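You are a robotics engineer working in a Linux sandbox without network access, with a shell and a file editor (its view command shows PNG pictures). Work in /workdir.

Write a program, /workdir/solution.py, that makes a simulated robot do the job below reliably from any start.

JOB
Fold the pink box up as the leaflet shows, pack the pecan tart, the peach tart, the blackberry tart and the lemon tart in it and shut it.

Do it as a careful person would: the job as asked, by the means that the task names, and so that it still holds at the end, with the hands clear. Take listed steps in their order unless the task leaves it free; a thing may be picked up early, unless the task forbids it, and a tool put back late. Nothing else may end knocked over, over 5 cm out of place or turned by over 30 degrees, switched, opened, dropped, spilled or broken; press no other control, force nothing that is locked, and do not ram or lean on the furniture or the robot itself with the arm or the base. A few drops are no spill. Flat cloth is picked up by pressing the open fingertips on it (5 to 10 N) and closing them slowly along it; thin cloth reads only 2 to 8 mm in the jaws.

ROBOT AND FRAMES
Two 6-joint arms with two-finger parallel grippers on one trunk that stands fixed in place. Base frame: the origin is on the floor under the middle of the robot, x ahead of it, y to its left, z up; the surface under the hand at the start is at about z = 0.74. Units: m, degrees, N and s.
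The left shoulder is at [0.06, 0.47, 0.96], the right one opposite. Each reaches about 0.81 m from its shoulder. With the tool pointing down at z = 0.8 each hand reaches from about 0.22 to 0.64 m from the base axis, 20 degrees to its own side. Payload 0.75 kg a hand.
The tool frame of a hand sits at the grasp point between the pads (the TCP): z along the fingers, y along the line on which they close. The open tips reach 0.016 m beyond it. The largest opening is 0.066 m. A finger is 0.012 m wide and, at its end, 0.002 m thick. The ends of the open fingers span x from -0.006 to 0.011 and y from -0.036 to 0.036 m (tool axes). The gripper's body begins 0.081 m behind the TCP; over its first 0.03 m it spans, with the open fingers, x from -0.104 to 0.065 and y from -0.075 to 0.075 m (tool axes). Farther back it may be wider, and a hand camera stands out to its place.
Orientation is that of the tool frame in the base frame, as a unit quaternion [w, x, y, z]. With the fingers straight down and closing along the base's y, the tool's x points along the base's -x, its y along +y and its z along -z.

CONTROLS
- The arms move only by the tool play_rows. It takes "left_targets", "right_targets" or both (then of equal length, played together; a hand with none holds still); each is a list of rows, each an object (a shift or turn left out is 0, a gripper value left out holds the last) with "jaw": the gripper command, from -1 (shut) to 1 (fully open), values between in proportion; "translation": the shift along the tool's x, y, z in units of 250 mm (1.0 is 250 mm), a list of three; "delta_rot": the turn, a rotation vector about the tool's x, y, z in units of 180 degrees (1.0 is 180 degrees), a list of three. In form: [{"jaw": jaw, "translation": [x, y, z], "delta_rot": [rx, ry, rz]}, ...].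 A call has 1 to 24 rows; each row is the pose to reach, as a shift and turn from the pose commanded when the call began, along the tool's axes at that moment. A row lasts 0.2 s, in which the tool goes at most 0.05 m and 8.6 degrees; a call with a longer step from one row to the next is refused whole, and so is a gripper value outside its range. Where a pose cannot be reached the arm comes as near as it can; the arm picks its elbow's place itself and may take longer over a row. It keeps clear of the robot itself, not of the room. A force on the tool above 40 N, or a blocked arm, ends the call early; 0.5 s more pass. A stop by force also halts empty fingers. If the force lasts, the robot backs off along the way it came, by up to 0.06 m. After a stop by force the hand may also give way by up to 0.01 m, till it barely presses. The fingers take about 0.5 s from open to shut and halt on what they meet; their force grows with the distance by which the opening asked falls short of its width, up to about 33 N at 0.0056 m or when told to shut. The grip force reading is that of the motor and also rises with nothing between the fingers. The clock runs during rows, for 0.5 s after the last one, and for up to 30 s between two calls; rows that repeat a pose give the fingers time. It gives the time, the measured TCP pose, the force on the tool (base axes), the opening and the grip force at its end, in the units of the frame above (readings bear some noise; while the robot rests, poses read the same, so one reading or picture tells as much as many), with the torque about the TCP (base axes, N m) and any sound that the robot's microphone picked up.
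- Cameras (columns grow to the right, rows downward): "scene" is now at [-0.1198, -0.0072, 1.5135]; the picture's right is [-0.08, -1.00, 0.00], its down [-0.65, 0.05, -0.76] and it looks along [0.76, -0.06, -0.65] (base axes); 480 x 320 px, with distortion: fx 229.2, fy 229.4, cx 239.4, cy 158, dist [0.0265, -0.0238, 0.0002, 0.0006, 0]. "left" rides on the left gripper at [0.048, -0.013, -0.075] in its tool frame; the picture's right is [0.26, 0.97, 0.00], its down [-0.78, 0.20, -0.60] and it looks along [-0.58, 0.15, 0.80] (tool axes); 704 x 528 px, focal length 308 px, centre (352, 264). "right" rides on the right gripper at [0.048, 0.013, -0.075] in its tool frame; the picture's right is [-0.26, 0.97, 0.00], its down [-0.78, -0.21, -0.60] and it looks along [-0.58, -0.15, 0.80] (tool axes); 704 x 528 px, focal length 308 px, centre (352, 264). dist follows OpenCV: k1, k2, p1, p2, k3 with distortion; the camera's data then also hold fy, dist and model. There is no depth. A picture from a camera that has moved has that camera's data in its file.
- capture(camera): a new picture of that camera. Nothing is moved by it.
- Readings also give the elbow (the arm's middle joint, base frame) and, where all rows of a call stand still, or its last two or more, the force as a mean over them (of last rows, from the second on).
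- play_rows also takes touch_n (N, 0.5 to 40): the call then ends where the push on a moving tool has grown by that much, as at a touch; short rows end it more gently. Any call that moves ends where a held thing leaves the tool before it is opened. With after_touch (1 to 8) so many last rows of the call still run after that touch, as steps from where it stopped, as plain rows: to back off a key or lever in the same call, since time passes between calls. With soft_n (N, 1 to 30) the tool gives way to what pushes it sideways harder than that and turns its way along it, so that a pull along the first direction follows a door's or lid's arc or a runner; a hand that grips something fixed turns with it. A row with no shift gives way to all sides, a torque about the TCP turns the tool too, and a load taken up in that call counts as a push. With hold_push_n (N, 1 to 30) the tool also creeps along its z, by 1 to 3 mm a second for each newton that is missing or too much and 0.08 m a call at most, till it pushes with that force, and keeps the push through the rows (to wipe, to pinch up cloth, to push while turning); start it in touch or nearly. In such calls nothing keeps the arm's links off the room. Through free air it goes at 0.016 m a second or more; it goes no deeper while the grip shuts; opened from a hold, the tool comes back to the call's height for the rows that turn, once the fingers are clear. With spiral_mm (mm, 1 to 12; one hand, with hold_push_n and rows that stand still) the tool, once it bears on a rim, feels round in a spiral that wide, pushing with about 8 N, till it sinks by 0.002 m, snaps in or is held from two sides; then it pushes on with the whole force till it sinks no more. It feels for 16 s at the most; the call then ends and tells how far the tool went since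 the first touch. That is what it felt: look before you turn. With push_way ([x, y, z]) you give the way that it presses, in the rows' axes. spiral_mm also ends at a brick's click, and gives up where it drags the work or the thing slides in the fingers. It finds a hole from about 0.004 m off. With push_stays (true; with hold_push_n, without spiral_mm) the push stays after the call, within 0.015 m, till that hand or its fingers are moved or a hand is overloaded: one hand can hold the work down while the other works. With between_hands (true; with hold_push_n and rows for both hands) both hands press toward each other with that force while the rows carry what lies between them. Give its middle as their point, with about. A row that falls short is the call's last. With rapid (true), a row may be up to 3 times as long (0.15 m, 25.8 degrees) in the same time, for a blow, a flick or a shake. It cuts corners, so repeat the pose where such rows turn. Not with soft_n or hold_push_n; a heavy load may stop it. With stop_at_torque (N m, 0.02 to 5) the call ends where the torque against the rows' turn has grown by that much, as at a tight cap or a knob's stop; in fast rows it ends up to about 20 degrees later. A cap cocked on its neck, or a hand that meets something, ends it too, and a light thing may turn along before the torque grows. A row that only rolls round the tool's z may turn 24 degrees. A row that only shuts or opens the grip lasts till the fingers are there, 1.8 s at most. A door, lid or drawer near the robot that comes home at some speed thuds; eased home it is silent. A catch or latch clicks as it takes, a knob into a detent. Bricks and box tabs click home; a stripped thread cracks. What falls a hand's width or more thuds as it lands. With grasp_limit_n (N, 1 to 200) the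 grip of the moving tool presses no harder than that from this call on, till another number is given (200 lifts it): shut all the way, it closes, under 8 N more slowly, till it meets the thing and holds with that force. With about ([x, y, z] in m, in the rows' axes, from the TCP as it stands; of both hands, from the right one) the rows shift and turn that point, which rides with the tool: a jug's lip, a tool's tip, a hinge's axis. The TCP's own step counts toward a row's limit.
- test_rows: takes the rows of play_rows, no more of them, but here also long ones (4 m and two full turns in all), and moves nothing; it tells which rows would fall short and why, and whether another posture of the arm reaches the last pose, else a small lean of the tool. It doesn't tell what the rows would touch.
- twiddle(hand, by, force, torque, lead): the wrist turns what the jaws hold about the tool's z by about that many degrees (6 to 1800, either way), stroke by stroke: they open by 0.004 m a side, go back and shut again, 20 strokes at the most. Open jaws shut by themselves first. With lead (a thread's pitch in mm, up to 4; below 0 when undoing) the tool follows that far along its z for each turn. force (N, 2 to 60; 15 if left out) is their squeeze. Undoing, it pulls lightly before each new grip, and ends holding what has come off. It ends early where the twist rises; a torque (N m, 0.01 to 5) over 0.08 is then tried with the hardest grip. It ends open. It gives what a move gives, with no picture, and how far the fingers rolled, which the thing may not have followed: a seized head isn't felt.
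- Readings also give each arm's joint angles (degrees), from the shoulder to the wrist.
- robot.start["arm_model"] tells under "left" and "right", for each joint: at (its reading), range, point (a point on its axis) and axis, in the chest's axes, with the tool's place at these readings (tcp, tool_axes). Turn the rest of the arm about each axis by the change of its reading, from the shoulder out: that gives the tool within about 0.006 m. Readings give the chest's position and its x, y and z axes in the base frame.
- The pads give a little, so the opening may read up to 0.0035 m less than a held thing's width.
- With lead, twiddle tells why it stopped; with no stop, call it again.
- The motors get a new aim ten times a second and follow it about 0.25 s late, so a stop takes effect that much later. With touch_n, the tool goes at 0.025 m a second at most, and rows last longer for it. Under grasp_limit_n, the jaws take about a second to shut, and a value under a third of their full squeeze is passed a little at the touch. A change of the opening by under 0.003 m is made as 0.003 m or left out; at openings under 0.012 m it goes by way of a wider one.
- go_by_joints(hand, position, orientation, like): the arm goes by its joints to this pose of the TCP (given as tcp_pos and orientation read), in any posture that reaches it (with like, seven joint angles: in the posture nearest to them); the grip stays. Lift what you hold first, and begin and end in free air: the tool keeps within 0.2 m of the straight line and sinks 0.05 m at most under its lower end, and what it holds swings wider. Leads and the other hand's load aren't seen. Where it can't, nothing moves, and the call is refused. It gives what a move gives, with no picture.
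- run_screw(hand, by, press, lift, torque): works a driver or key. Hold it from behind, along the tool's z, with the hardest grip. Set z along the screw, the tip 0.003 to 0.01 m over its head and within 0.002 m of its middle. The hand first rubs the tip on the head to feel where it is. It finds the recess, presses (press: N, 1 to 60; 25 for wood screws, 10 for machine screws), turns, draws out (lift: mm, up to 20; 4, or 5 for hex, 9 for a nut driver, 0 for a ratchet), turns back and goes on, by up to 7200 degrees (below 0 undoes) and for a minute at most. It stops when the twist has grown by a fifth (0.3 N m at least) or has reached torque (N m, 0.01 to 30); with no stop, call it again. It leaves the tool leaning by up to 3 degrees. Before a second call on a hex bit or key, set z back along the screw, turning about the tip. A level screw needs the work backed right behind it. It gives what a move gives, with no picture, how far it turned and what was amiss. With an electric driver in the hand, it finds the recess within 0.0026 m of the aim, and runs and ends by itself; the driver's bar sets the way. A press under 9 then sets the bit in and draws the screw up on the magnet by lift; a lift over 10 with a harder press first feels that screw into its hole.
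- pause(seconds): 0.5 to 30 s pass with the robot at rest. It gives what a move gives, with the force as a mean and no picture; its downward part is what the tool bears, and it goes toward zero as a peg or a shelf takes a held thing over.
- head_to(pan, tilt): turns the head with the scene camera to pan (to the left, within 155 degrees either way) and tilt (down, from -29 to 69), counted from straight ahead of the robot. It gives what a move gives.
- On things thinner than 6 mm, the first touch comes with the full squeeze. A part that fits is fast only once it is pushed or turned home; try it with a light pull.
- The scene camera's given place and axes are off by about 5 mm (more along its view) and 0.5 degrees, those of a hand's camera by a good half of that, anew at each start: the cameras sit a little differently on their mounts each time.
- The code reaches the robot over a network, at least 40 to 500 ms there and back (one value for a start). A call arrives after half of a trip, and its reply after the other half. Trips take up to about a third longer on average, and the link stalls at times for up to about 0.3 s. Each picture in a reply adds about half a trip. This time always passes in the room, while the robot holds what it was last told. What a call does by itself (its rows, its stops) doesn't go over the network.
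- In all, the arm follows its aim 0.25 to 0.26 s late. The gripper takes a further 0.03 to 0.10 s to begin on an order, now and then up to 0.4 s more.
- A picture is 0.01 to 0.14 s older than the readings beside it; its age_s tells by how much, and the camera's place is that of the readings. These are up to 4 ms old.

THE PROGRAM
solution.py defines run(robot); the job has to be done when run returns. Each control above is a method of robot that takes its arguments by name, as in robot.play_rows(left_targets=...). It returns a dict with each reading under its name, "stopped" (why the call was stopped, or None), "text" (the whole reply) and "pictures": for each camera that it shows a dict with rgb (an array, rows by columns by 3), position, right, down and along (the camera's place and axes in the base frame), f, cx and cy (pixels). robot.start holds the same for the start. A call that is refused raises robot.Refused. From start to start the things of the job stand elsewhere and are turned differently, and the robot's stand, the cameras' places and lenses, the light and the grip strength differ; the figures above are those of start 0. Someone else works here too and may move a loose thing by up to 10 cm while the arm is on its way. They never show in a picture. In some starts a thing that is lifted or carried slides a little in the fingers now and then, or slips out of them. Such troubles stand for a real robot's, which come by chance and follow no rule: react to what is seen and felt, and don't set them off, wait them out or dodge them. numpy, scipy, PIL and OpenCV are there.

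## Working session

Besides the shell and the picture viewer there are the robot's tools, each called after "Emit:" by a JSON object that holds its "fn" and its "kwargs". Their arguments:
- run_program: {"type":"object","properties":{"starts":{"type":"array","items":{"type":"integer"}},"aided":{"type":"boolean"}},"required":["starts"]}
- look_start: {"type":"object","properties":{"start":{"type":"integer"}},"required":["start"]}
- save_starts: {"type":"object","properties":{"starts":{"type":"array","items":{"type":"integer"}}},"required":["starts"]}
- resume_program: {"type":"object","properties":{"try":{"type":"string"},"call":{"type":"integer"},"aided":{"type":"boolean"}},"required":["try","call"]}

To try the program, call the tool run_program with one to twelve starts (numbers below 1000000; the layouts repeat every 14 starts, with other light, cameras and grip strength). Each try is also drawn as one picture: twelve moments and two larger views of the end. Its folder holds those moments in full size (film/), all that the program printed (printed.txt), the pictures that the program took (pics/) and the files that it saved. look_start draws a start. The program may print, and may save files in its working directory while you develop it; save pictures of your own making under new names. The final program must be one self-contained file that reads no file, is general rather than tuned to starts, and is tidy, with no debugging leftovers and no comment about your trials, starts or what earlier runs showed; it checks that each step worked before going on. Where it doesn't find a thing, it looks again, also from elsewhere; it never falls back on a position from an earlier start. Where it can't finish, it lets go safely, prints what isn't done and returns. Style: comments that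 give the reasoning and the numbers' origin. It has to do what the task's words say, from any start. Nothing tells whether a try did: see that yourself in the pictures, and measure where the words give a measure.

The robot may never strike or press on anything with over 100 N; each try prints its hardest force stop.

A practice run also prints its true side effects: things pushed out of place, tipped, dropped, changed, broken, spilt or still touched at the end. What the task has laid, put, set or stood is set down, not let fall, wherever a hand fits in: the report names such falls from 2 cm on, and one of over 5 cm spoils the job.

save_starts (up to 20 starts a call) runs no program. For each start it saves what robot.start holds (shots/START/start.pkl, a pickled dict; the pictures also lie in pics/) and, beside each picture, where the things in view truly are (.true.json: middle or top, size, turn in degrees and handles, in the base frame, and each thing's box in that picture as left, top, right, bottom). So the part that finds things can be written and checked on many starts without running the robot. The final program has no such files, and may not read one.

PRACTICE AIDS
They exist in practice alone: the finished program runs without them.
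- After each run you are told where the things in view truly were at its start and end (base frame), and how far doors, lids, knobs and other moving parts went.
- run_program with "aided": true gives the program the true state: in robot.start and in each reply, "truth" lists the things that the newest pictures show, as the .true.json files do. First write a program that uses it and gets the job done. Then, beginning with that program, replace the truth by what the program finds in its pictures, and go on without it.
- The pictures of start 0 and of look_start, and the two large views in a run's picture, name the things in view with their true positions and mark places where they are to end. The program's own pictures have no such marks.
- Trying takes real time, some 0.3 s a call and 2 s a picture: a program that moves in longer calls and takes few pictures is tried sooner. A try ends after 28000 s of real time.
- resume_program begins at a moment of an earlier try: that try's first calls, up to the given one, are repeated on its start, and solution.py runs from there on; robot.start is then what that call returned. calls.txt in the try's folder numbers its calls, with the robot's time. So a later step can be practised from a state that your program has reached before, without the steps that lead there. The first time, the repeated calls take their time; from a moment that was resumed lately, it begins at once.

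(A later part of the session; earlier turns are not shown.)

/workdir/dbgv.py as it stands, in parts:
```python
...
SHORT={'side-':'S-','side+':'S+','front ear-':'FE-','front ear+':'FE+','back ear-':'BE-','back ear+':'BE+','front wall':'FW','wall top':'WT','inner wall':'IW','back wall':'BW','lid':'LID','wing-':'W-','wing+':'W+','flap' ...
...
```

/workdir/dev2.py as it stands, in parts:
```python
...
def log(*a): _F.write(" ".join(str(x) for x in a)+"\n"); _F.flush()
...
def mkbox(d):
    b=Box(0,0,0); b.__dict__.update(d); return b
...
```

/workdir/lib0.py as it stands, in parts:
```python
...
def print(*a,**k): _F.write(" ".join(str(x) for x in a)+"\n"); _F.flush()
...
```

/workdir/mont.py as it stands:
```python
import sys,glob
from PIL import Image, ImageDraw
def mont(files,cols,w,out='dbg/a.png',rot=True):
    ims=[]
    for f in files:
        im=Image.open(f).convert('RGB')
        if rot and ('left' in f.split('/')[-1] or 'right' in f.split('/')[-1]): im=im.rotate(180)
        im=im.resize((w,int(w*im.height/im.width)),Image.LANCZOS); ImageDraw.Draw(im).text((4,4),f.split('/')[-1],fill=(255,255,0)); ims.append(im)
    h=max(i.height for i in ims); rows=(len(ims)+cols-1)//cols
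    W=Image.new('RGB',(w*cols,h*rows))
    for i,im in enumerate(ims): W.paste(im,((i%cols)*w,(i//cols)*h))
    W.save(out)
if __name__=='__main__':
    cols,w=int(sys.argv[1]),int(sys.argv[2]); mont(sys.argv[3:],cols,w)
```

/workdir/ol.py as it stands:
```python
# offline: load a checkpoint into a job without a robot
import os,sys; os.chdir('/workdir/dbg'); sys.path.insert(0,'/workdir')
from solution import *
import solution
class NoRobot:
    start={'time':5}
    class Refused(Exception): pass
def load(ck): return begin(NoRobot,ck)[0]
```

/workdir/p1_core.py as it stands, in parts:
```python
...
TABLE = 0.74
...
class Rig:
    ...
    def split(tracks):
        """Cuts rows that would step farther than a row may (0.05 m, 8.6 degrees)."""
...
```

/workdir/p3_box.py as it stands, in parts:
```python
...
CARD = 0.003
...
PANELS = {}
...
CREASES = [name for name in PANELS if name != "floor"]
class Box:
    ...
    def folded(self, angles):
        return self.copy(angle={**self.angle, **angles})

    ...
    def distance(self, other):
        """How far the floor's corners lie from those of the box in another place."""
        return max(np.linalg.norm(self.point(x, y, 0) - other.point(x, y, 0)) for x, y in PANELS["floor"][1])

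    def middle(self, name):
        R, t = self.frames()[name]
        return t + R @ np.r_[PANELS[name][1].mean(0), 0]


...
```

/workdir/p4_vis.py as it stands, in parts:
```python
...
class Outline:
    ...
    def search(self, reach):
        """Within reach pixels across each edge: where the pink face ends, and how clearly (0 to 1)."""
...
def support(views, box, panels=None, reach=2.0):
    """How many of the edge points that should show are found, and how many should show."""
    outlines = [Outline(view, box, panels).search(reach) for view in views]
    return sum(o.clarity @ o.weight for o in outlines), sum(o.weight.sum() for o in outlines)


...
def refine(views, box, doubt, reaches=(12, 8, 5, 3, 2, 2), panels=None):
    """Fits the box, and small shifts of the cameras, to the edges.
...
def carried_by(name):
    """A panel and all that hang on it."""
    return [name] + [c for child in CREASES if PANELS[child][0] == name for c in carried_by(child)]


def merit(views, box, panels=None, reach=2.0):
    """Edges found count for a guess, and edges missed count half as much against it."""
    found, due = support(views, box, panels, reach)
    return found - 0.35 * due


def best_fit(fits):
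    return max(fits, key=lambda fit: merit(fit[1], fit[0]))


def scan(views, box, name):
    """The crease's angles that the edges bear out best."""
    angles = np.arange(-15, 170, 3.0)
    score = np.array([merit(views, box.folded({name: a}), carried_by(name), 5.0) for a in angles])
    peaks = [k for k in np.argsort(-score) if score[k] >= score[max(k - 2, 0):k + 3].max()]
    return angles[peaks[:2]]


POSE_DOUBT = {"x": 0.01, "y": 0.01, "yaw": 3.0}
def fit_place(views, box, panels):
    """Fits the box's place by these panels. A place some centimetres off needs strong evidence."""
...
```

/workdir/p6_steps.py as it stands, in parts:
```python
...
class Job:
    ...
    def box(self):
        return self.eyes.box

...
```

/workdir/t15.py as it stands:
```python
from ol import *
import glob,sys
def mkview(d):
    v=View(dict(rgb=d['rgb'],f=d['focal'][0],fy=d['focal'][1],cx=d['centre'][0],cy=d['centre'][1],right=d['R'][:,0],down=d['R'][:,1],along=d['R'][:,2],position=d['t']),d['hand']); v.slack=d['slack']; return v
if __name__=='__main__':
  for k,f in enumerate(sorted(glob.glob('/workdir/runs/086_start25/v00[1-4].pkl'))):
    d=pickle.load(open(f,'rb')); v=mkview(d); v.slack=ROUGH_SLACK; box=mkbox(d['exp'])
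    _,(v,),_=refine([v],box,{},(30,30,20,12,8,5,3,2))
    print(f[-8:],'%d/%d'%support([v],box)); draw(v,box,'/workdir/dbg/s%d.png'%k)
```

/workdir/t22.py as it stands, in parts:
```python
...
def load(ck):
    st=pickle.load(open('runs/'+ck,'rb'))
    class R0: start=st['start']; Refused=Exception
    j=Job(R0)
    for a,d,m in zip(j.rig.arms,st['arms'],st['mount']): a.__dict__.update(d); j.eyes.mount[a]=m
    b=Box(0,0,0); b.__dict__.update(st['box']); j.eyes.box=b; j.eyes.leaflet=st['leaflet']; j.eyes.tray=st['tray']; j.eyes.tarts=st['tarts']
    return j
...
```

```bash
cd /workdir && python3 mont.py 2 700 runs/095_start71/v043_*.png runs/095_start33/v041_*.png runs/095_start42/v030_*.png runs/087_start61/v0$(grep -m1 -E "^LOOK.*S\+=16 " runs/087_start61/log.txt | sed -E 's/LOOK([0-9]+).*/\1/')_*.png; cat p4_vis.py
```

```text
# ---------------------------------------------------------------- pictures

# Where the open fingers stand in the left camera's picture; the right one's is its mirror image.
FINGER_PIXELS = [[(0, 150), (255, 150), (262, 205), (150, 400), (110, 528), (0, 528)],
                 [(435, 205), (470, 205), (704, 335), (704, 528), (440, 528), (425, 260)]]


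class View:
    """A picture with its camera's place (t) and axes (R) in the base frame."""

    def __init__(self, picture, hand=None):
        self.rgb = picture["rgb"]
        self.focal = vec(picture["f"], picture.get("fy", picture["f"]))
        self.centre = vec(picture["cx"], picture["cy"])
        self.dist = np.array(picture["dist"], float) if "dist" in picture else None
        u, _, v = np.linalg.svd(np.stack([picture["right"], picture["down"], picture["along"]], 1))
        self.R, self.t = u @ v, np.array(picture["position"], float)
        self.slack = vec(0.008, 0.008, 0.008, 0.012, 0.012, 0.012)   # doubt about t (m) and R (rad)
        self.smooth = cv2.GaussianBlur(self.rgb.astype("f4"), (0, 0), 0.7)
        red, green, blue = np.moveaxis(np.log(self.smooth + 12), 2, 0)
        # Differences of logarithms don't change with the light: about 0.15 on the card and 0 on
        # wood, paper and the card's grey cut edge.
        self.pink = (red + blue) / 2 - green
        # Where red reaches the top of its range the card washes out to white, and still counts as pink.
        washed = np.minimum((self.smooth[..., 0] - 238) / 12, (self.smooth[..., 2] - 150) / 30)
        self.pink = np.maximum(self.pink, 0.1 * np.minimum(washed, 1))
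        self.light = np.log(self.smooth @ vec(0.4, 0.1, 0.5).astype("f4") + 25)
        self.clear = np.ones(self.rgb.shape[:2], "u1")
        if hand:
            cv2.fillPoly(self.clear, [np.array(p, "i4") for p in FINGER_PIXELS], 0)
            self.clear = np.ascontiguousarray(self.clear[:, ::-1] if hand == "right" else self.clear)

    def project(self, points, shift=np.zeros(6)):
        """Pixel coordinates (array indices) and depth, with the camera moved by shift."""
        c = (points - self.t - shift[:3]) @ (rot(shift[3:]) @ self.R)
        xy = c[:, :2] / np.maximum(c[:, 2:], 1e-3)
        if self.dist is not None:
            r2 = np.minimum((xy ** 2).sum(1, keepdims=True), 2)
            xy = xy * (1 + self.dist[0] * r2 + self.dist[1] * r2 ** 2)
        return xy * self.focal + self.centre - 0.5, c[:, 2]

    def placed(self, t, R):
        twin = copy.copy(self)
        twin.t, twin.R = t, R
        return twin

    def shifted(self, shift):
        return self.placed(self.t + shift[:3], rot(shift[3:]) @ self.R)

    def sample(self, layer, pixels):
        return map_coordinates(layer, [pixels[..., 1], pixels[..., 0]], order=1, mode="nearest")

    def shows(self, pixels, depth):
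        height, width = self.clear.shape
        inside = (depth > 0.03) & (pixels > 4).all(1) & (pixels < [width - 5, height - 5]).all(1)
        index = np.where(inside[:, None], pixels, 0).astype(int)
        return inside & (self.clear[index[:, 1], index[:, 0]] > 0)


def _edge_samples():
    """Points every 4 mm round all panels: panel, place, way along, and the crease there, if any."""
    rows = []
    creases = {name: PANELS[name][1][:2] for name in CREASES}
    for index, (name, (_, outline)) in enumerate(PANELS.items()):
        own = [c for c in CREASES if name in (c, PANELS[c][0])]
        for a, b in zip(outline, np.roll(outline, -1, 0)):
            count = int(np.linalg.norm(b - a) / 0.004)
            for p in a + (b - a) * (np.arange(count)[:, None] + 0.5) / max(count, 1):
                crease = -1
                for c in own:
                    start, end = creases[c]
                    f = np.clip((p - start) @ (end - start) / ((end - start) @ (end - start)), 0, 1)
                    if np.linalg.norm(start + f * (end - start) - p) < 0.001:
                        crease = CREASES.index(c)
                rows.append([index, crease, *p, 0, *unit(b - a), 0])
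    rows = np.array(rows)
    return rows[:, 0].astype(int), rows[:, 1].astype(int), rows[:, 2:5], rows[:, 5:8]


EDGE_PANEL, EDGE_CREASE, EDGE_PLACE, EDGE_ALONG = _edge_samples()
HULLS = [cv2.convexHull(outline.astype("f4"))[:, 0].astype(float) for _, outline in PANELS.values()]


def panel_frames(box):
    frames = box.frames()
    return np.array([frames[name][0] for name in PANELS]), np.array([frames[name][1] for name in PANELS])


def hidden(points, eye, Rs, ts, own=-1):
    """Which points lie behind a panel other than their own."""
    covered = np.zeros(len(points), bool)
    for index, hull in enumerate(HULLS):
        a, b = (points - ts[index]) @ Rs[index], (eye - ts[index]) @ Rs[index]
        top = np.sign(b[2]) * CARD / 2
        crosses = (own != index) & ((a[:, 2] - top) * np.sign(b[2]) < -0.0008)
        if crosses.any():
            a = a[crosses]
            hit = (a + (b - a) * ((top - a[:, 2]) / (b[2] - a[:, 2] + 1e-12))[:, None])[:, None, :2] - hull
            side = np.roll(hull, -1, 0) - hull
            inside = (side[:, 0] * hit[..., 1] - side[:, 1] * hit[..., 0]) / np.linalg.norm(side, axis=1)
            covered[crosses] |= inside.min(1) > -0.0005
    return covered


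class Outline:
    """The edges of the box's faces that a view should show, and where the picture has them."""

    def __init__(self, view, box, panels=None):
        self.view = view
        Rs, ts = panel_frames(box)
        fold = np.r_[[box.angle[name] for name in CREASES], 0][EDGE_CREASE]
        keep = (EDGE_CREASE < 0) | (fold > 40)          # a crease shows only once it is well folded
        if panels is not None:
            keep &= np.isin(EDGE_PANEL, [list(PANELS).index(name) for name in panels])
        panel, along, fold = EDGE_PANEL[keep], EDGE_ALONG[keep], fold[keep]
        R, t = Rs[panel], ts[panel]
        outward = np.cross(along, Z)
        sight = view.t - np.einsum("nij,nj->ni", R, EDGE_PLACE[keep]) - t
        facing = (sight * R[:, :, 2]).sum(1) / np.linalg.norm(sight, axis=1)
        face = np.sign(facing)[:, None]
        # At a crease the inner faces meet short of it, and the outer ones go round it.
        mitre = np.minimum(np.tan(np.radians(fold / 2)), np.where(facing > 0, 3, 0.5))[:, None]
        place = EDGE_PLACE[keep] + CARD / 2 * face * (Z - mitre * outward)
        points = np.einsum("nij,nj->ni", R, place) + t
        pixels, depth = view.project(points)
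        tangent = view.project(points + 1e-4 * np.einsum("nij,nj->ni", R, along))[0] - pixels
        across = view.project(points + 1e-4 * np.einsum("nij,nj->ni", R, outward))[0] - pixels
        normal = tangent[:, ::-1] * [1, -1] / (np.linalg.norm(tangent, axis=1, keepdims=True) + 1e-12)
        normal *= np.sign((normal * across).sum(1))[:, None]
        # Inside a fold there is no edge to see, and a face seen edge-on is too narrow.
        seen = view.shows(pixels, depth) & (abs(facing) > 0.15) & ((fold == 0) | (facing < 0))
        seen[seen] = ~hidden(points[seen], view.t, Rs, ts, panel[seen])
        self.panel, self.place, self.pixels, self.normal = panel[seen], place[seen], pixels[seen], normal[seen]
        # A crease is rounded, and a face that hangs over lies in deep shade.
        self.weight = (np.where(fold == 0, 1.0, 0.3) * np.where(face[:, 0] * R[:, 2, 2] < -0.1, 0.3, 1))[seen]

    def search(self, reach):
        """Within reach pixels across each edge: where the pink face ends, and how clearly (0 to 1)."""
        view = self.view
        stride = 0.5 if reach < 10 else 1.0
        offsets = np.arange(-reach - 3, reach + 3.01, stride)
        line = self.pixels[:, None] + self.normal[:, None] * offsets[:, None]
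        pink, light = view.sample(view.pink, line), view.sample(view.light, line)
        one, n = int(1 / stride), len(offsets) - int(6 / stride)
        pink, light = ([layer[:, k * one:k * one + n] for k in range(7)] for layer in (pink, light))
        inner = (pink[0] + pink[1]) / 2
        fade = (pink[1] + pink[2] - pink[4] - pink[5]) / 2
        step = light[2] - light[4]
        strength = np.maximum(fade, 0) / 0.12 + np.minimum(abs(step), 1.2) / 0.5
        # The face must be pink and lit; black beyond it is a finger, not the card's end.
        strength *= np.clip((inner - 0.03) / 0.04, 0, 1) * (light[1] > np.log(58))
        strength *= np.where((light[6] < np.log(52)) & (light[1] > np.log(100)), 0.2, 1)
        offsets = offsets[3 * one:3 * one + n]
        best = np.clip((strength * np.exp(-0.5 * (offsets / (0.9 * reach)) ** 2)).argmax(1), 1, n - 2)
        a, b, c = (strength[np.arange(len(best)), best + k] for k in (-1, 0, 1))
        found = offsets[best] + stride * np.clip(0.5 * (a - c) / np.minimum(a - 2 * b + c, -1e-6), -1, 1)
        self.target = self.pixels + self.normal * found[:, None]
        self.clarity = np.clip((b - 0.2) / 0.5, 0, 1) * (b >= np.maximum(a, c) * 0.9)
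        return self

    def misfit(self, frames, shift):
        Rs, ts = frames
        points = np.einsum("nij,nj->ni", Rs[self.panel], self.place) + ts[self.panel]
        return ((self.view.project(points, shift)[0] - self.target) * self.normal).sum(1)


def support(views, box, panels=None, reach=2.0):
    """How many of the edge points that should show are found, and how many should show."""
    outlines = [Outline(view, box, panels).search(reach) for view in views]
    return sum(o.clarity @ o.weight for o in outlines), sum(o.weight.sum() for o in outlines)


def borne_out(views, box, panels, least, share=0.6):
    found, due = support(views, box, panels)
    return found > max(least, share * due)


def changed(box, changes):
    """The box with x, y, yaw and crease angles changed by the given amounts."""
    moved = box.copy(**{k: getattr(box, k) + v for k, v in changes.items() if k not in CREASES})
    return moved.folded({k: box.angle[k] + v for k, v in changes.items() if k in CREASES})


def linearise(outlines, box, doubt):
    """The misfits, and how they change per spread of each unknown: the box's, then the cameras'."""
    def misfits(frames, shifts):
        return np.concatenate([o.misfit(frames, s) for o, s in zip(outlines, shifts)])

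    frames, still = panel_frames(box), np.zeros((len(outlines), 6))
    slack = np.concatenate([o.view.slack for o in outlines])
    misfit = misfits(frames, still)
    columns = [misfits(panel_frames(changed(box, {k: 1e-3 * v})), still) for k, v in doubt.items()]
    columns += [misfits(frames, d.reshape(-1, 6)) for d in 1e-3 * np.diag(slack)]
    return misfit, (np.array(columns) - misfit).T / 1e-3


def refine(views, box, doubt, reaches=(12, 8, 5, 3, 2, 2), panels=None):
    """Fits the box, and small shifts of the cameras, to the edges.

    doubt gives the prior spread of what may change: "x" and "y" in m, "yaw" and creases in
    degrees. Returns the box, the shifted views and the spread that is left.
    """
    count = len(doubt)
    spread = np.r_[list(doubt.values()), np.concatenate([view.slack for view in views])]

    def state(x):
        shifts = (x * spread)[count:].reshape(-1, 6)
        return changed(box, dict(zip(doubt, x * spread))), [v.shifted(s) for v, s in zip(views, shifts)]

    x = np.zeros(len(spread))
    for reach in reaches:
        current, shifted = state(x)
        outlines = [Outline(view, current, panels).search(reach) for view in shifted]
        trust = np.concatenate([o.clarity * o.weight for o in outlines])
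        misfit, J = linearise(outlines, current, doubt)
        scale, change = max(0.8, 0.3 * reach), np.zeros_like(x)
        for wide in (2, 2, 1, 1, 1, 1):
            # Neighbouring points err together, so each counts as a third of a measurement.
            w = trust / (1 + ((misfit + J @ change) / (wide * scale)) ** 2) ** 2 / scale ** 2 / 3
            A = J.T @ (J * w[:, None]) + np.eye(len(x))
            change = -np.linalg.solve(A, J.T @ (w * misfit) + x)
        x = x + change
    return (*state(x), dict(zip(doubt, np.sqrt(np.diag(np.linalg.inv(A))) * spread)))


def promise(view, box, doubt):
    """How much a picture from this view would tell about the unknowns (log of the gain)."""
    outline = Outline(view, box)
    outline.target = outline.pixels
    _, J = linearise([outline], box, doubt)
    A = J.T @ (J * outline.weight[:, None]) / 3 + np.eye(J.shape[1])
    return -0.5 * np.log(np.diag(np.linalg.inv(A))[:len(doubt)]).sum()


def carried_by(name):
    """A panel and all that hang on it."""
    return [name] + [c for child in CREASES if PANELS[child][0] == name for c in carried_by(child)]


def merit(views, box, panels=None, reach=2.0):
    """Edges found count for a guess, and edges missed count half as much against it."""
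    found, due = support(views, box, panels, reach)
    return found - 0.35 * due


def best_fit(fits):
    return max(fits, key=lambda fit: merit(fit[1], fit[0]))


def scan(views, box, name):
    """The crease's angles that the edges bear out best."""
    angles = np.arange(-15, 170, 3.0)
    score = np.array([merit(views, box.folded({name: a}), carried_by(name), 5.0) for a in angles])
    peaks = [k for k in np.argsort(-score) if score[k] >= score[max(k - 2, 0):k + 3].max()]
    return angles[peaks[:2]]


POSE_DOUBT = {"x": 0.01, "y": 0.01, "yaw": 3.0}


def fit_place(views, box, panels):
    """Fits the box's place by these panels. A place some centimetres off needs strong evidence."""
    def fit(shift):
        return refine(views, changed(box, dict(zip("xy", shift))), POSE_DOUBT, (35, 25, 16, 10, 6, 4, 3), panels)

    near = fit((0, 0))
    if borne_out(near[1], near[0], panels, 25):
        return near
    far = best_fit([fit(shift) for shift in (*0.03 * CIRCLE[::6], *0.06 * CIRCLE[::3])])
    return far if borne_out(far[1], far[0], panels, 80, 0.75) else near


def measure(views, box, creases):
    """Fits the box's place and the named creases, which may be far from what was expected."""
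    loose = [panel for name in creases for panel in carried_by(name)]
    # Any flap that stands up may have been nudged by a few degrees.
    raised = {name: 4.0 for name in CREASES if box.middle(name)[2] > TABLE + CARD}
    doubt = {**POSE_DOUBT, **raised, **dict.fromkeys(creases, 10.0)}
    fits = [refine(views, box, doubt, (25, 16, 10, 6, 4, 3, 2, 2))]
    placed, shifted, _ = fit_place(views, box, [panel for panel in PANELS if panel not in loose])
    fits.append(refine(views, placed, doubt, (8, 5, 3, 2, 2)))
    for name in creases:
        start = placed.folded(best_fit(fits)[0].angle)
        fits += [refine(views, start.folded({name: angle}), doubt, (8, 5, 3, 2, 2))
                 for angle in scan(shifted, start, name)]
    return best_fit(fits)


# ---------------------------------------------------------------- calibration

# Outline points of the two open fingertips in the left camera's picture, and the tips' corners.
TIP_PIXELS = {-1: [(190, 173.5), (249.2, 170.2), (248.4, 199.6), (198.3, 289.5)],
              1: [(500, 245.3), (452.2, 219.1), (439.8, 242.7), (448.5, 289.5)]}
TIP_CORNERS = np.array([TIP + (x * 0.00515, side * OPENING / 2, 0) for side in (-1, 1) for x in (1, -1)])


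def fit_camera(view, box):
    """The view moved to where it was taken from, which may be 12 degrees from where that is read."""
    fits = []
    for spin in sorted(product((0, -0.1, 0.1), repeat=3), key=np.linalg.norm):
        fits.append(refine([view.shifted(vec(0, 0, 0, *spin))], box, {}, (30, 30, 20, 12, 8, 5, 3, 3, 2, 2)))
        if borne_out(fits[-1][1], box, None, 100, 0.88):
            break
    return best_fit(fits)[1][0]


def tip_corners(view, hand):
    """The four corners of the dark fingertips in a picture, each where two fitted lines cross."""
    value = view.smooth.max(2)
    shifts = np.mgrid[-30:31, -30:31].reshape(2, -1).T
    corners = []
    for side in (-1, 1):
        shape = np.array(TIP_PIXELS[side if hand == "left" else -side]) - 0.5
        if hand == "right":
            shape[:, 0] = view.rgb.shape[1] - 1 - shape[:, 0]
        points = np.array([np.linspace(a + 0.12 * (b - a), b - 0.12 * (b - a), 20)
                           for a, b in zip(shape, shape[1:])])
        normals = np.array([unit((b - a)[::-1] * [1, -1]) for a, b in zip(shape, shape[1:])])[:, None]
        normals *= np.sign((normals * (points[:, :1] - shape.mean(0))).sum(2, keepdims=True))
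        tries = points + shifts[:, None, None]
        contrast = np.log((view.sample(value, tries + 2.5 * normals) + 8)
                          / (view.sample(value, tries - 2.5 * normals) + 8))
        points = points + shifts[np.minimum(contrast, 0.6).sum((1, 2)).argmax()]
        offsets = np.arange(-5, 5.01, 0.25)
        rise = np.diff(view.sample(value, points[:, :, None] + normals[:, :, None] * offsets[:, None]))
        rise = np.maximum(rise, 0) ** 3 + 1e-9
        points = points + normals * ((rise * (offsets[:-1] + 0.125)).sum(2) / rise.sum(2))[..., None]
        fits = [cv2.fitLine(p.astype("f4"), cv2.DIST_WELSCH, 0.5, 0.01, 0.01).ravel().astype(float)
                for p in points]
        lines = [np.cross([x, y, 1], [x + dx, y + dy, 1]) for dx, dy, x, y in fits]
        corners += [c[:2] / c[2] for c in (np.cross(lines[0], lines[1]), np.cross(lines[1], lines[2]))]
    return np.array(corners)
```

View /workdir/dbg/a.png

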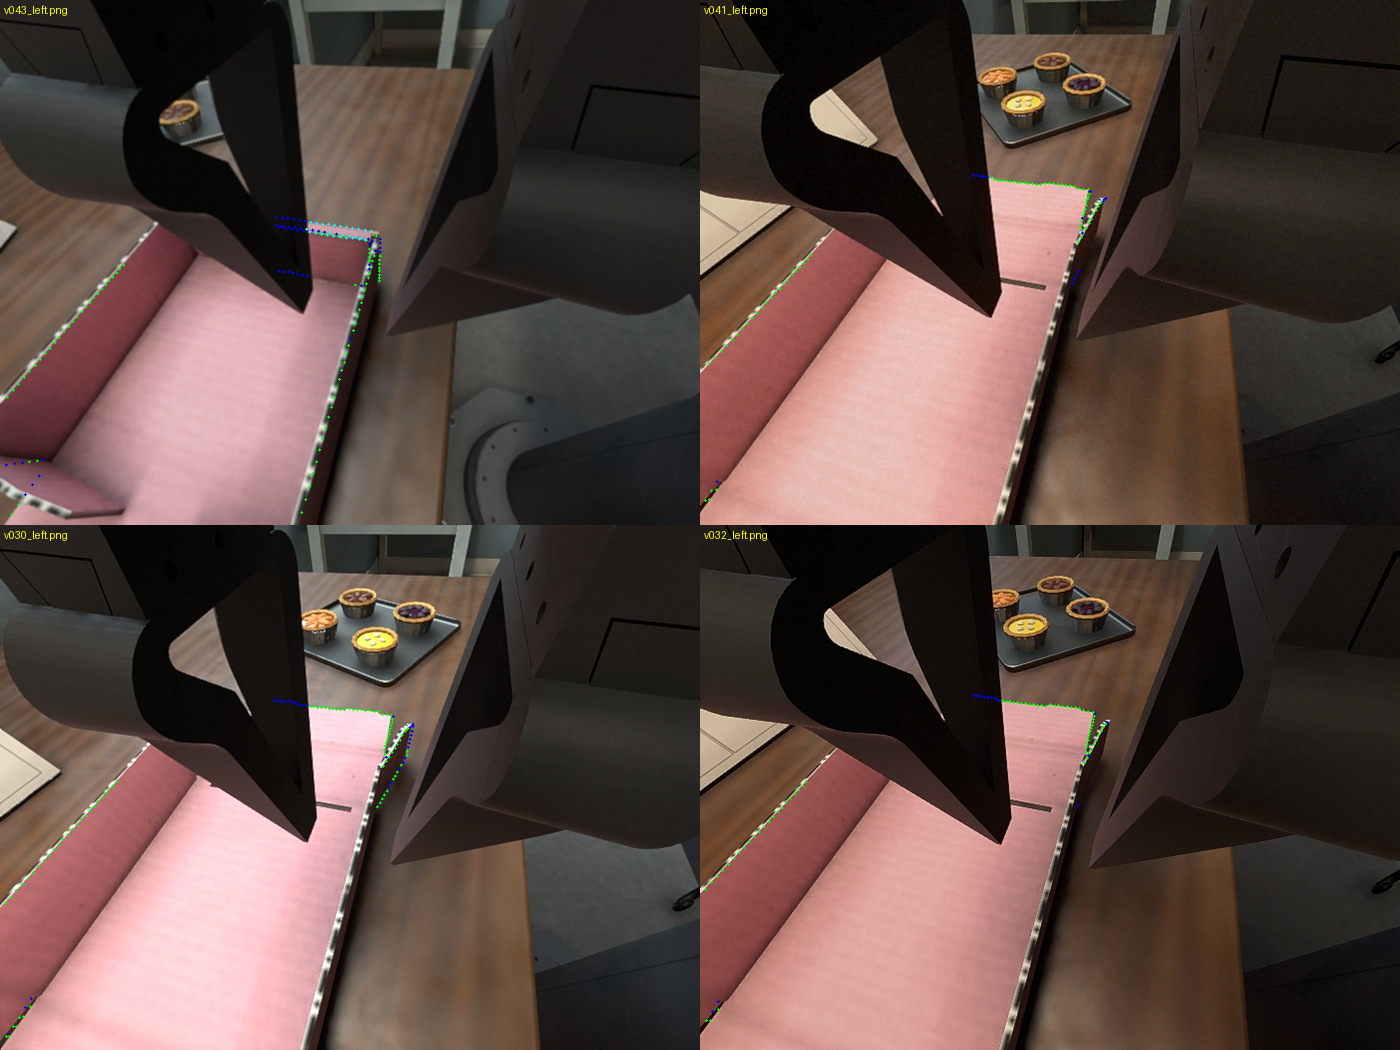

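```bash
cd /workdir && cat > t23.py <<'E'
import re,glob,sys,collections
n=0; bad=[]
for d in sorted(sum((glob.glob('runs/%s_*'%a) for a in sys.argv[1:]),[])):
    try: L=open(d+'/log.txt').read().split('\n')
    except: continue
    prev=''
    for l in L:
        if l.startswith('#'): prev=l[:34]
        m=re.match(r'LOOK(\d+) +\((.*?)\)(.*)sup.*\| true \((.*?)\)(.*)',l)
        if not m: continue
        a=dict(re.findall(r'(\S+)=(-?\d+)',m[3])); b=dict(re.findall(r'(\S+)=(-?\d+)',m[5])); n+=1
        e={k:(a.get(k,0),b.get(k,0)) for k in {*a,*b} if abs(int(a.get(k,0))-int(b.get(k,0)))>5}
        p,q=[[float(x) for x in m[i].split()] for i in (2,4)]
        far=((p[0]-q[0])**2+(p[1]-q[1])**2)**.5
        if e or far>8 or abs((p[2]-q[2]+180)%360-180)>2.5: print(d[5:],'LOOK'+m[1],e,'%.1f %.1f'%(far,(p[2]-q[2]+180)%360-180),re.search(r'sup \S+',l)[0],prev)
print(n)
E
python3 t23.py 086 087 088 089 095 | cut -c1-200; python3 mont.py 2 700 runs/095_start71/v056_*.png runs/095_start71/v057_*.png
```

```text
086_start23 LOOK89 {} 8.1 -0.3 sup 35/38 #503 state  (422.0 -38.0 1.0) S+=8
086_start23 LOOK95 {} 8.6 -0.6 sup 37/41 #527 state  (422.0 -31.0 1.0) S+=8
086_start24 LOOK46 {'W-': ('6', 0)} 3.9 -0.8 sup 193/218 #296 t42 L e[-3.5 -0.3 -4. ] F[ 4 
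087_start23 LOOK29 {'S+': ('111', '66')} 16.8 -0.2 sup 83/112 #134 most 153 inset 29 limit 40 L 
087_start23 LOOK96 {} 8.0 -0.9 sup 114/188 #538 DONE pack the tarts  (423.0 -
087_start25 LOOK20 {} 8.3 -1.1 sup 102/111 #103 t42 L e[-2.1  0.6  0.7] F[-11
087_start31 LOOK43 {'W-': ('6', 0)} 4.2 0.4 sup 194/228 #278 t31 L e[-1.4  0.2 -0.9] F[ 6 
087_start44 LOOK10 {} 19.2 0.0 sup 66/72 #23 DONE find the things  (366.0 5
087_start55 LOOK10 {} 8.1 -0.9 sup 146/147 #25 DONE find the things  (350.0 5
087_start55 LOOK12 {} 8.9 -0.5 sup 81/82 #25 DONE find the things  (350.0 5
087_start55 LOOK13 {} 9.6 -0.6 sup 115/117 #25 DONE find the things  (350.0 5
087_start55 LOOK14 {} 9.8 -1.0 sup 108/110 #46 t42 L e[-7.9  1.9 -8. ] F[-3  
087_start55 LOOK15 {} 8.9 -0.3 sup 115/122 #59 t42 L e[1.2 3.9 1.2] F[ 6  0 2
087_start55 LOOK16 {} 9.7 -1.0 sup 104/116 #72 t42 L e[2.3 1.3 1.3] F[ 6 -2 1
087_start55 LOOK17 {} 10.1 -0.4 sup 96/103 #83 t21 L e[-4.4  0.5 -1.4] F[ 7 -
087_start55 LOOK18 {} 9.1 -0.2 sup 103/107 #83 t21 L e[-4.4  0.5 -1.4] F[ 7 -
087_start55 LOOK19 {} 8.5 -0.9 sup 95/96 #83 t21 L e[-4.4  0.5 -1.4] F[ 7 -
087_start55 LOOK20 {} 8.5 -0.7 sup 126/126 #83 t21 L e[-4.4  0.5 -1.4] F[ 7 -
087_start55 LOOK21 {} 11.1 -0.9 sup 123/133 #102 t42 L e[-2.3  0.3 -0. ] F[-11
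087_start55 LOOK22 {} 10.1 -0.9 sup 106/120 #113 t42 L e[-2.5 -0.1 -0. ] F[-14
087_start55 LOOK23 {} 8.9 -0.9 sup 112/120 #123 t21 L e[ 5.8  0.5 -2.5] F[-5 
087_start55 LOOK24 {} 9.8 -0.9 sup 100/109 #123 t21 L e[ 5.8  0.5 -2.5] F[-5 
087_start55 LOOK25 {} 9.3 -1.0 sup 155/173 #134 most 153 inset 29 limit 40 L 
087_start55 LOOK26 {} 10.3 -0.9 sup 112/114 #134 most 153 inset 29 limit 40 L 
087_start55 LOOK27 {} 8.8 -0.9 sup 160/166 #147 most 153 inset 48 limit 40 L 
087_start55 LOOK28 {} 8.7 -0.7 sup 115/124 #147 most 153 inset 48 limit 40 L 
087_start55 LOOK29 {} 8.5 -0.5 sup 203/212 #159 most 150 inset 31 limit 32 L 
087_start55 LOOK30 {} 8.8 -0.4 sup 126/131 #159 most 150 inset 31 limit 32 L 
087_start55 LOOK32 {} 9.3 -0.2 sup 215/224 #170 most 153 inset 48 limit 28 L 
087_start55 LOOK33 {} 10.4 0.2 sup 73/82 #176 DONE raise the sides  (430.0 
087_start55 LOOK35 {} 8.1 -0.4 sup 257/263 #183 carried L e[-0.1 -2.3  2.7] F
087_start55 LOOK47 {} 8.4 -0.1 sup 157/176 #289 DONE raise the back wall  (42
087_start55 LOOK49 {} 8.2 -0.2 sup 157/181 #310 t42 L e[ 2.7  1.  -0.2] F[ 9 
087_start55 LOOK51 {} 8.0 -0.4 sup 158/165 #336 t42 L e[-2.9  0.4 -1.7] F[ 3 
087_start61 LOOK10 {} 10.7 -0.4 sup 65/67 #24 DONE find the things  (477.0 7
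087_start61 LOOK32 {'S+': ('16', '85')} 2.3 -0.4 sup 70/85 #173 carried L e[-0.9  0.7 -0.2] F
088_start28 LOOK16 {} 8.5 -0.2 sup 102/120 #62 t42 L e[1.7 3.1 0.5] F[ 8 -3 2
088_start28 LOOK27 {} 9.2 0.0 sup 130/149 #132 most 153 inset 33 limit 40 L 
088_start28 LOOK30 {} 8.2 -0.3 sup 96/103 #146 most 150 inset 30 limit 36 L 
088_start28 LOOK33 {} 8.4 -0.2 sup 56/63 #163 DONE raise the sides  (463.0 
088_start30 LOOK10 {} 17.9 0.4 sup 72/79 #26 DONE find the things  (366.0 5
088_start34 LOOK52 {'S+': ('19', '83')} 4.5 0.8 sup 76/92 #215 carried L e[-0.6 -0.4  0.6] F
088_start47 LOOK72 {'FL': ('22', '32')} 8.1 -0.2 sup 78/88 #393 t42 L e[ 0.   0.2 -0.8] F[-4 
088_start49 LOOK46 {} 5.9 -3.6 sup 63/91 #195 most 153 inset 40 limit 28 L 
089_start62 LOOK25 {'S+': ('120', '73')} 15.7 0.3 sup 78/118 #113 most 142 inset 24 limit 40 L 
089_start69 LOOK11 {} 8.0 -0.8 sup 120/122 #25 DONE find the things  (350.0 5
089_start69 LOOK12 {} 8.7 -0.6 sup 104/105 #25 DONE find the things  (350.0 5
089_start69 LOOK13 {} 9.4 -0.6 sup 116/116 #25 DONE find the things  (350.0 5
089_start69 LOOK14 {} 9.7 -0.4 sup 110/111 #43 t21 L e[-10.3   2.3  -4.1] F[-
089_start69 LOOK15 {} 9.8 -0.3 sup 113/120 #54 t42 L e[0.8 2.9 0.1] F[ 6 -1 1
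089_start69 LOOK16 {} 9.7 -1.1 sup 103/117 #68 t42 L e[1.4 3.5 0. ] F[ 8  0 2
089_start69 LOOK17 {} 9.4 -0.6 sup 86/100 #77 t21 L e[-6.7  0.5 -2.4] F[ 6 -
089_start69 LOOK18 {} 8.2 -0.5 sup 124/127 #77 t21 L e[-6.7  0.5 -2.4] F[ 6 -
089_start69 LOOK19 {} 8.5 -0.5 sup 106/107 #77 t21 L e[-6.7  0.5 -2.4] F[ 6 -
089_start69 LOOK20 {} 8.2 -0.7 sup 124/124 #77 t21 L e[-6.7  0.5 -2.4] F[ 6 -
089_start69 LOOK21 {} 11.5 -0.2 sup 116/133 #96 t42 L e[-5.  -1.2 -1. ] F[-14 
089_start69 LOOK22 {} 9.2 -0.2 sup 91/112 #110 t42 L e[-2.4 -0.7 -0.6] F[-12
089_start69 LOOK23 {} 8.5 -0.5 sup 103/115 #120 t21 L e[ 5.3  0.5 -2.3] F[-4 
089_start69 LOOK24 {} 9.4 -0.5 sup 102/109 #120 t21 L e[ 5.3  0.5 -2.3] F[-4 
089_start69 LOOK25 {} 8.9 0.1 sup 148/159 #131 most 153 inset 29 limit 40 L 
089_start69 LOOK26 {} 10.4 0.1 sup 111/115 #131 most 153 inset 29 limit 40 L 
089_start69 LOOK27 {} 9.3 -0.3 sup 158/163 #144 most 153 inset 48 limit 40 L 
089_start69 LOOK28 {} 9.4 -0.4 sup 107/119 #144 most 153 inset 48 limit 40 L 
089_start69 LOOK29 {} 8.7 -0.1 sup 197/200 #156 most 150 inset 28 limit 36 L 
089_start69 LOOK30 {} 8.5 -0.3 sup 98/101 #156 most 150 inset 28 limit 36 L 
089_start69 LOOK32 {} 8.8 0.2 sup 174/205 #167 most 153 inset 48 limit 28 L 
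089_start69 LOOK33 {} 8.5 0.2 sup 65/81 #173 DONE raise the sides  (446.0 
089_start69 LOOK41 {} 8.6 -0.6 sup 164/188 #254 sweep back ear+ 156 L e[ 0.8 
089_start69 LOOK51 {} 8.9 -0.1 sup 159/181 #309 t42 L e[ 0.   2.8 -0.8] F[ 8 
089_start69 LOOK60 {} 8.4 -0.1 sup 167/185 #370 most 163 inset 43 limit 28 L 
089_start77 LOOK18 {} 8.8 -0.8 sup 111/118 #85 t42 L e[ 1.3  3.2 -2.1] F[ 3  
089_start77 LOOK24 {} 9.1 -0.7 sup 130/133 #125 t21 L e[10.   1.  -5.7] F[ 0 
089_start77 LOOK26 {} 9.6 -0.9 sup 118/126 #147 t42 L e[-1.2  0.7 -1.8] F[-4 
089_start77 LOOK27 {} 9.0 -0.5 sup 113/130 #160 t42 L e[-2.1  2.1 -2.1] F[-7 
089_start77 LOOK30 {} 8.4 -0.6 sup 137/168 #182 most 142 inset 24 limit 40 L 
089_start77 LOOK31 {} 8.1 -0.4 sup 103/113 #182 most 142 inset 24 limit 40 L 
089_start77 LOOK36 {} 8.3 -0.1 sup 152/187 #219 most 153 inset 48 limit 28 L 
089_start77 LOOK37 {} 9.1 0.3 sup 68/82 #223 DONE raise the sides  (445.0 
089_start81 LOOK14 {} 9.3 -0.7 sup 108/112 #65 t42 L e[-4.5 -0.2 -3.2] F[ 3 -
089_start81 LOOK16 {} 8.3 -1.1 sup 100/120 #78 t42 L e[ 0.4  0.6 -0.1] F[-13 
089_start81 LOOK23 {} 8.2 -0.4 sup 108/112 #115 most 153 inset 43 limit 40 L 
089_start84 LOOK21 {} 8.9 -0.8 sup 108/111 #115 most 142 inset 22 limit 40 L 
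089_start84 LOOK25 {} 8.1 -0.8 sup 102/112 #140 most 150 inset 30 limit 32 L 
095_start33 LOOK10 {} 11.5 -0.2 sup 64/67 #26 DONE find the things  (477.0 7
095_start33 LOOK41 {'S+': ('17', '85')} 2.2 0.3 sup 74/90 #217 carried L e[2.1 2.7 0.3] F[-5
095_start37 LOOK89 {} 8.2 -0.8 sup 174/231 #547 home L e[ 3.4  3.4 -4.2] F[-1
095_start39 LOOK19 {} 10.1 -0.6 sup 101/121 #93 t42 L e[0.1 0.5 0.2] F[-13   5
095_start39 LOOK22 {} 10.7 -1.0 sup 95/110 #107 t42 L e[ 1.2 -0.5 -0.5] F[-14
095_start39 LOOK23 {} 9.4 -1.4 sup 99/108 #107 t42 L e[ 1.2 -0.5 -0.5] F[-14
095_start39 LOOK25 {} 9.5 -1.1 sup 110/113 #124 most 150 inset 30 limit 40 L 
095_start39 LOOK27 {} 9.0 -0.6 sup 101/117 #137 most 163 inset 48 limit 40 L 
095_start39 LOOK31 {} 8.4 -0.7 sup 237/244 #159 most 163 inset 47 limit 28 L 
095_start39 LOOK32 {} 9.1 -0.5 sup 61/67 #166 DONE raise the sides  (456.0 
095_start39 LOOK43 {} 8.8 0.1 sup 61/79 #260 DONE turn in the back ears  (
095_start41 LOOK10 {} 8.8 -0.2 sup 145/145 #25 DONE find the things  (350.0 5
095_start41 LOOK11 {} 9.2 -0.1 sup 114/116 #25 DONE find the things  (350.0 5
095_start41 LOOK12 {} 8.8 -0.2 sup 105/108 #40 t42 L e[0.9 2.2 0.8] F[ 7 -3 2
095_start41 LOOK13 {} 9.0 -0.3 sup 97/111 #53 t42 L e[0.7 1.8 0.2] F[ 7 -1 2
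095_start41 LOOK14 {} 10.4 -0.8 sup 96/103 #62 t21 L e[-7.3  0.8 -2.7] F[ 3 -
095_start41 LOOK15 {} 8.7 -0.6 sup 110/112 #62 t21 L e[-7.3  0.8 -2.7] F[ 3 -
095_start41 LOOK16 {} 9.0 -0.9 sup 98/98 #62 t21 L e[-7.3  0.8 -2.7] F[ 3 -
095_start41 LOOK17 {} 9.0 -0.7 sup 122/123 #62 t21 L e[-7.3  0.8 -2.7] F[ 3 -
095_start41 LOOK18 {} 10.1 -0.3 sup 116/129 #80 t42 L e[ 0.  -0.   0.4] F[-11 
095_start41 LOOK19 {} 9.0 -0.4 sup 90/103 #93 t42 L e[ 0.2  0.3 -0.1] F[-11 
095_start41 LOOK20 {} 9.8 -0.5 sup 103/108 #93 t42 L e[ 0.2  0.3 -0.1] F[-11 
095_start41 LOOK21 {} 9.5 -0.4 sup 155/165 #103 most 150 inset 29 limit 40 L 
095_start41 LOOK22 {} 9.0 -0.2 sup 112/112 #103 most 150 inset 29 limit 40 L 
095_start41 LOOK23 {} 8.9 -0.4 sup 198/202 #115 most 163 inset 48 limit 40 L 
095_start41 LOOK24 {} 9.7 -0.3 sup 102/115 #115 most 163 inset 48 limit 40 L 
095_start41 LOOK25 {} 9.2 -0.3 sup 198/207 #126 most 142 inset 21 limit 36 L 
095_start41 LOOK26 {} 8.9 -0.2 sup 116/125 #126 most 142 inset 21 limit 36 L 
095_start41 LOOK27 {} 9.2 -0.5 sup 131/146 #136 most 163 inset 48 limit 28 L 
095_start41 LOOK29 {} 9.3 -0.6 sup 191/193 #136 most 163 inset 48 limit 28 L 
095_start41 LOOK30 {} 10.0 -0.7 sup 62/63 #136 most 163 inset 48 limit 28 L 
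095_start41 LOOK31 {} 8.7 -0.1 sup 198/232 #152 most 166 inset 48 limit 28 L 
095_start41 LOOK32 {} 10.1 0.0 sup 83/99 #157 DONE raise the sides  (447.0 
095_start41 LOOK35 {} 8.2 -0.5 sup 205/207 #162 carried L e[-0.1  2.3 -0. ] F
095_start41 LOOK36 {} 8.2 -0.5 sup 47/48 #162 carried L e[-0.1  2.3 -0. ] F
095_start41 LOOK38 {} 8.2 -0.7 sup 160/171 #179 sweep front ear- 153 R e[ 3.8
095_start41 LOOK41 {} 8.2 -0.6 sup 223/242 #201 sweep front ear+ 153 R e[-1.9
095_start41 LOOK42 {} 8.3 -0.6 sup 223/231 #205 DONE turn in the front ears  
095_start41 LOOK44 {} 8.1 -0.2 sup 232/245 #247 sweep back ear+ 156 L e[-0.8 
095_start41 LOOK45 {} 8.1 -0.7 sup 159/168 #255 sweep back ear- 156 L e[3.  3
095_start41 LOOK50 {} 8.6 -0.1 sup 164/176 #278 DONE raise the back wall  (42
095_start41 LOOK54 {} 8.6 -0.5 sup 220/243 #312 t42 L e[ 0.5  0.4 -0.1] F[-12
095_start41 LOOK58 {} 8.6 -0.7 sup 188/212 #335 most 150 inset 28 limit 36 L 
095_start41 LOOK63 {} 8.1 -0.3 sup 77/79 #371 t42 L e[-0.3 -0.5 -0.5] F[-4 
095_start42 LOOK30 {'S+': ('17', '83')} 3.0 -0.7 sup 87/115 #174 carried L e[-0.5 -1.1 -1.4] F
095_start48 LOOK22 {'S+': ('119', '66')} 20.9 -0.3 sup 79/124 #106 t21 L e[ 4.8  2.3 -1.8] F[-5 
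095_start48 LOOK69 {} 8.3 -0.1 sup 85/87 #419 t31 L e[-1.6 -4.6 -3.2] F[-1 
095_start48 LOOK95 {} 8.5 -0.6 sup 111/171 #522 DONE pack the tarts  (426.0 -
095_start48 LOOK98 {} 10.6 -0.4 sup 144/204 #542 home L e[ 3.5  4.  -3. ] F[-7
095_start71 LOOK43 {'S+': ('7', '91')} 4.4 0.1 sup 91/123 #291 carried L e[-0.3 -0.4  0.6] F
095_start81 LOOK20 {'S+': ('121', '81')} 22.0 -0.9 sup 87/113 #110 most 158 inset 39 limit 40 L 
2909
```

View /workdir/dbg/a.png

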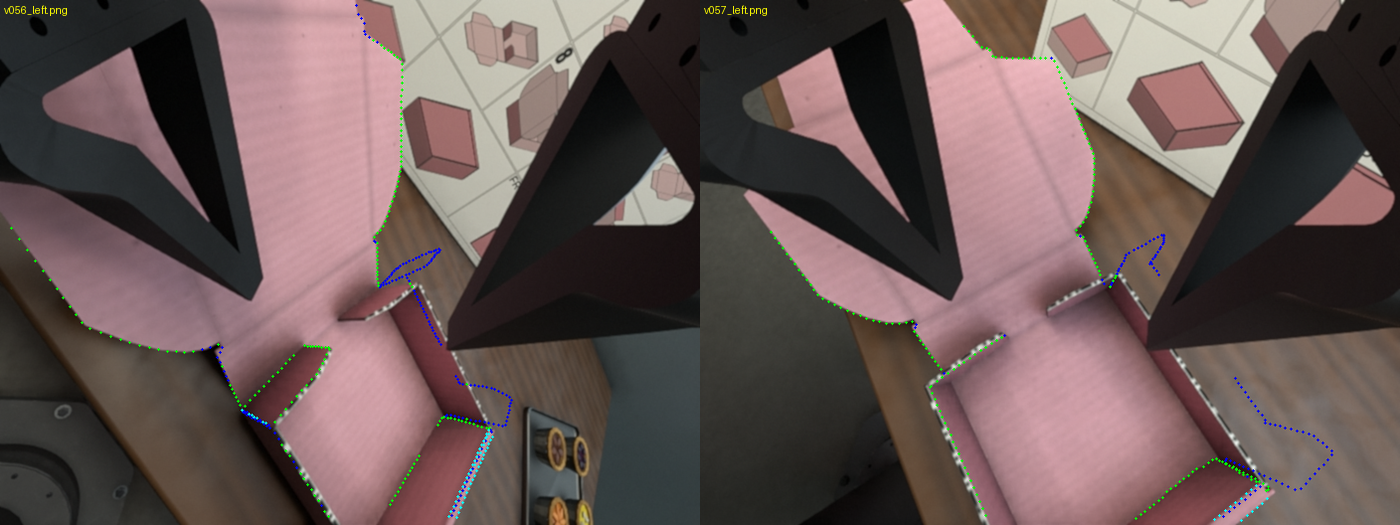

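```bash
cd /workdir && nproc; cat L.py | head -30; cat dbgv.py | head -50; ls t1[0-7].py; head -30 t17.py; du -sh runs
```

```text
2
exec(''.join(open('/workdir/'+f).read() for f in('p1_core.py','p3_box.py','p4_vis.py','p4b_scene.py','dbgv.py')))
import pickle, json
from PIL import Image
np.set_printoptions(suppress=True,precision=4,linewidth=160)
TN={'side-':'left side','side+':'right side','front ear-':'left front ear','front ear+':'right front ear','back ear-':'left back ear','back ear+':'right back ear','front wall':'front wall','wall top':'wall top','inner wall':'inner wall','back wall':'back wall','lid':'lid','wing-':'left lid wing','wing+':'right lid wing','flap':'lid flap'}
SHORT={'side-':'S-','side+':'S+','front ear-':'FE-','front ear+':'FE+','back ear-':'BE-','back ear+':'BE+','front wall':'FW','wall top':'WT','inner wall':'IW','back wall':'BW','lid':'LID','wing-':'W-','wing+':'W+','flap':'FL'}
def truth_box(T,old=None):
    T={t['name']:t for t in T or []}; b=old.copy() if old else None
    if 'pink box' in T:
        t=T['pink box']; n=Box(t['centre'][0],t['centre'][1],t['yaw']); b=n if b is None else n.folded(b.angle)
    if b is None: return None
    for k,v in TN.items():
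        if 'pink box '+v in T: b.angle[k]=T['pink box '+v]['now']
    return b
def show(b): return '(%.1f %.1f %.1f) '%(b.x*1000,b.y*1000,b.yaw)+' '.join('%s=%.0f'%(SHORT[k],v) for k,v in b.angle.items() if abs(v)>0.9)
def draw(view,box,path=None,scale=1):
    o=Outline(view,box).search(2); im=cv2.resize(np.ascontiguousarray(view.rgb),None,fx=scale,fy=scale)
    for p,c,w in zip(o.pixels,o.clarity,o.weight): cv2.circle(im,(int((p[0]+.5)*scale),int((p[1]+.5)*scale)),1 if scale==1 else 2,((0,255,0) if w==1 else (0,255,255)) if c>0.5 else (0,0,255),-1)
    if path: Image.fromarray(im).save(path)
    return im
def mkbox(d):
    b=Box(0,0,0); b.__dict__.update(d); return b
t10.py
t11.py
t12.py
t13.py
t14.py
t15.py
t16.py
t17.py
from t15 import *
import re,time
from multiprocessing import Pool
def one(a):
    d,n=a; f='%s/v%03d.pkl'%(d,n); x=pickle.load(open(f,'rb')); v=mkview(x); box=mkbox(x['exp']); tb=mkbox(x['truth']); t=time.time()
    cre=[c for c in CREASES if abs(box.angle[c]-tb.angle[c])>8][:2]
    b,vs,_=measure([v],box,cre); ok=borne_out(vs,b,None,25)
    return d[-7:],n,ok,round(box.distance(tb)*1000),round(b.distance(tb)*1000),'%d/%d'%support(vs,b),time.time()-t
jobs=[(d,int(m)) for d in sorted(glob.glob('/workdir/runs/08[78]_*')) for m in re.findall(r'LOOK(\d+) FAILED',open(d+'/log.txt').read())]
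with Pool(6) as p: R=p.map(one,jobs)
print(len(R),'ok',sum(r[2] for r in R),'time',np.mean([r[-1] for r in R]))
print('false:',[r[:-1] for r in R if r[2] and r[4]>12])
for lo,hi in((0,15),(15,45),(45,75),(75,300)): print(lo,hi,sum(r[2] for r in R if lo<=r[3]<hi),'/',sum(1 for r in R if lo<=r[3]<hi))
15G	runs
```

```bash
cd /workdir && cat t15.py | head -12; df -h . | tail -1; cat > t24.py <<'E'
from t15 import *
import re,time,sys
from multiprocessing import Pool
LONG={v:k for k,v in SHORT.items()}
def allfits(views,box,creases):
    loose = [panel for name in creases for panel in carried_by(name)]
    raised = {name: 4.0 for name in CREASES if box.middle(name)[2] > TABLE + CARD}
    doubt = {**POSE_DOUBT, **raised, **dict.fromkeys(creases, 10.0)}
    fits = [refine(views, box, doubt, (25, 16, 10, 6, 4, 3, 2, 2))]
    placed, shifted, _ = fit_place(views, box, [panel for panel in PANELS if panel not in loose])
    fits.append(refine(views, placed, doubt, (8, 5, 3, 2, 2)))
    for name in creases:
        start = placed.folded(best_fit(fits)[0].angle)
        fits += [refine(views, start.folded({name: angle}), doubt, (8, 5, 3, 2, 2)) for angle in scan(shifted, start, name)]
    return fits
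def one(a):
    d,n,cre=a; x=pickle.load(open('%s/v%03d.pkl'%(d,n),'rb')); v=mkview(x); box=mkbox(x['exp']); tb=mkbox(x['truth'])
    out=[]
    for b,vs,_ in allfits([v],box,cre):
        out.append(dict(merit=merit(vs,b),sup=support(vs,b),own=[support(vs,b,carried_by(c)) for c in cre],dexp=[b.angle[c]-box.angle[c] for c in cre],err=[b.angle[c]-tb.angle[c] for c in cre],shift=box.distance(b),perr=tb.distance(b)))
    return d[-11:],n,cre,[box.angle[c] for c in cre],[tb.angle[c] for c in cre],out
jobs=[]
for d in sorted(glob.glob('/workdir/runs/08[789]_*')+glob.glob('/workdir/runs/095_*')):
    for l in open(d+'/log.txt'):
        m=re.match(r'LOOK(\d+) ',l)
        if not m or '| true (' not in l: continue
        k=len(re.search(r'sd (.*?)\|',l)[1].split()); cre=list(dict.fromkeys(LONG[s] for s in re.findall(r'(\S+)=-?\d+',l)))
        if 0<k<=2 and len(cre)==k and not set(cre)&{'lid'}: jobs.append((d,int(m[1]),cre))
print(len(jobs)); t=time.time()
with Pool(2) as p: R=p.map(one,jobs,8)
pickle.dump(R,open('dbg/fits.pkl','wb')); print(time.time()-t)
E
OMP_NUM_THREADS=1 timeout 570 python3 t24.py
```

```text
from ol import *
import glob,sys
def mkview(d):
    v=View(dict(rgb=d['rgb'],f=d['focal'][0],fy=d['focal'][1],cx=d['centre'][0],cy=d['centre'][1],right=d['R'][:,0],down=d['R'][:,1],along=d['R'][:,2],position=d['t']),d['hand']); v.slack=d['slack']; return v
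if __name__=='__main__':
  for k,f in enumerate(sorted(glob.glob('/workdir/runs/086_start25/v00[1-4].pkl'))):
    d=pickle.load(open(f,'rb')); v=mkview(d); v.slack=ROUGH_SLACK; box=mkbox(d['exp'])
    _,(v,),_=refine([v],box,{},(30,30,20,12,8,5,3,2))
    print(f[-8:],'%d/%d'%support([v],box)); draw(v,box,'/workdir/dbg/s%d.png'%k)
/dev/vda        252G   16G   66G  20% /
1748Traceback (most recent call last):
  File "/workdir/t24.py", line 31, in <module>
    pickle.dump(R,open('dbg/fits.pkl','wb')); print(time.time()-t)
                  ~~~~^^^^^^^^^^^^^^^^^^^^^
FileNotFoundError: [Errno 2] No such file or directory: 'dbg/fits.pkl'
```

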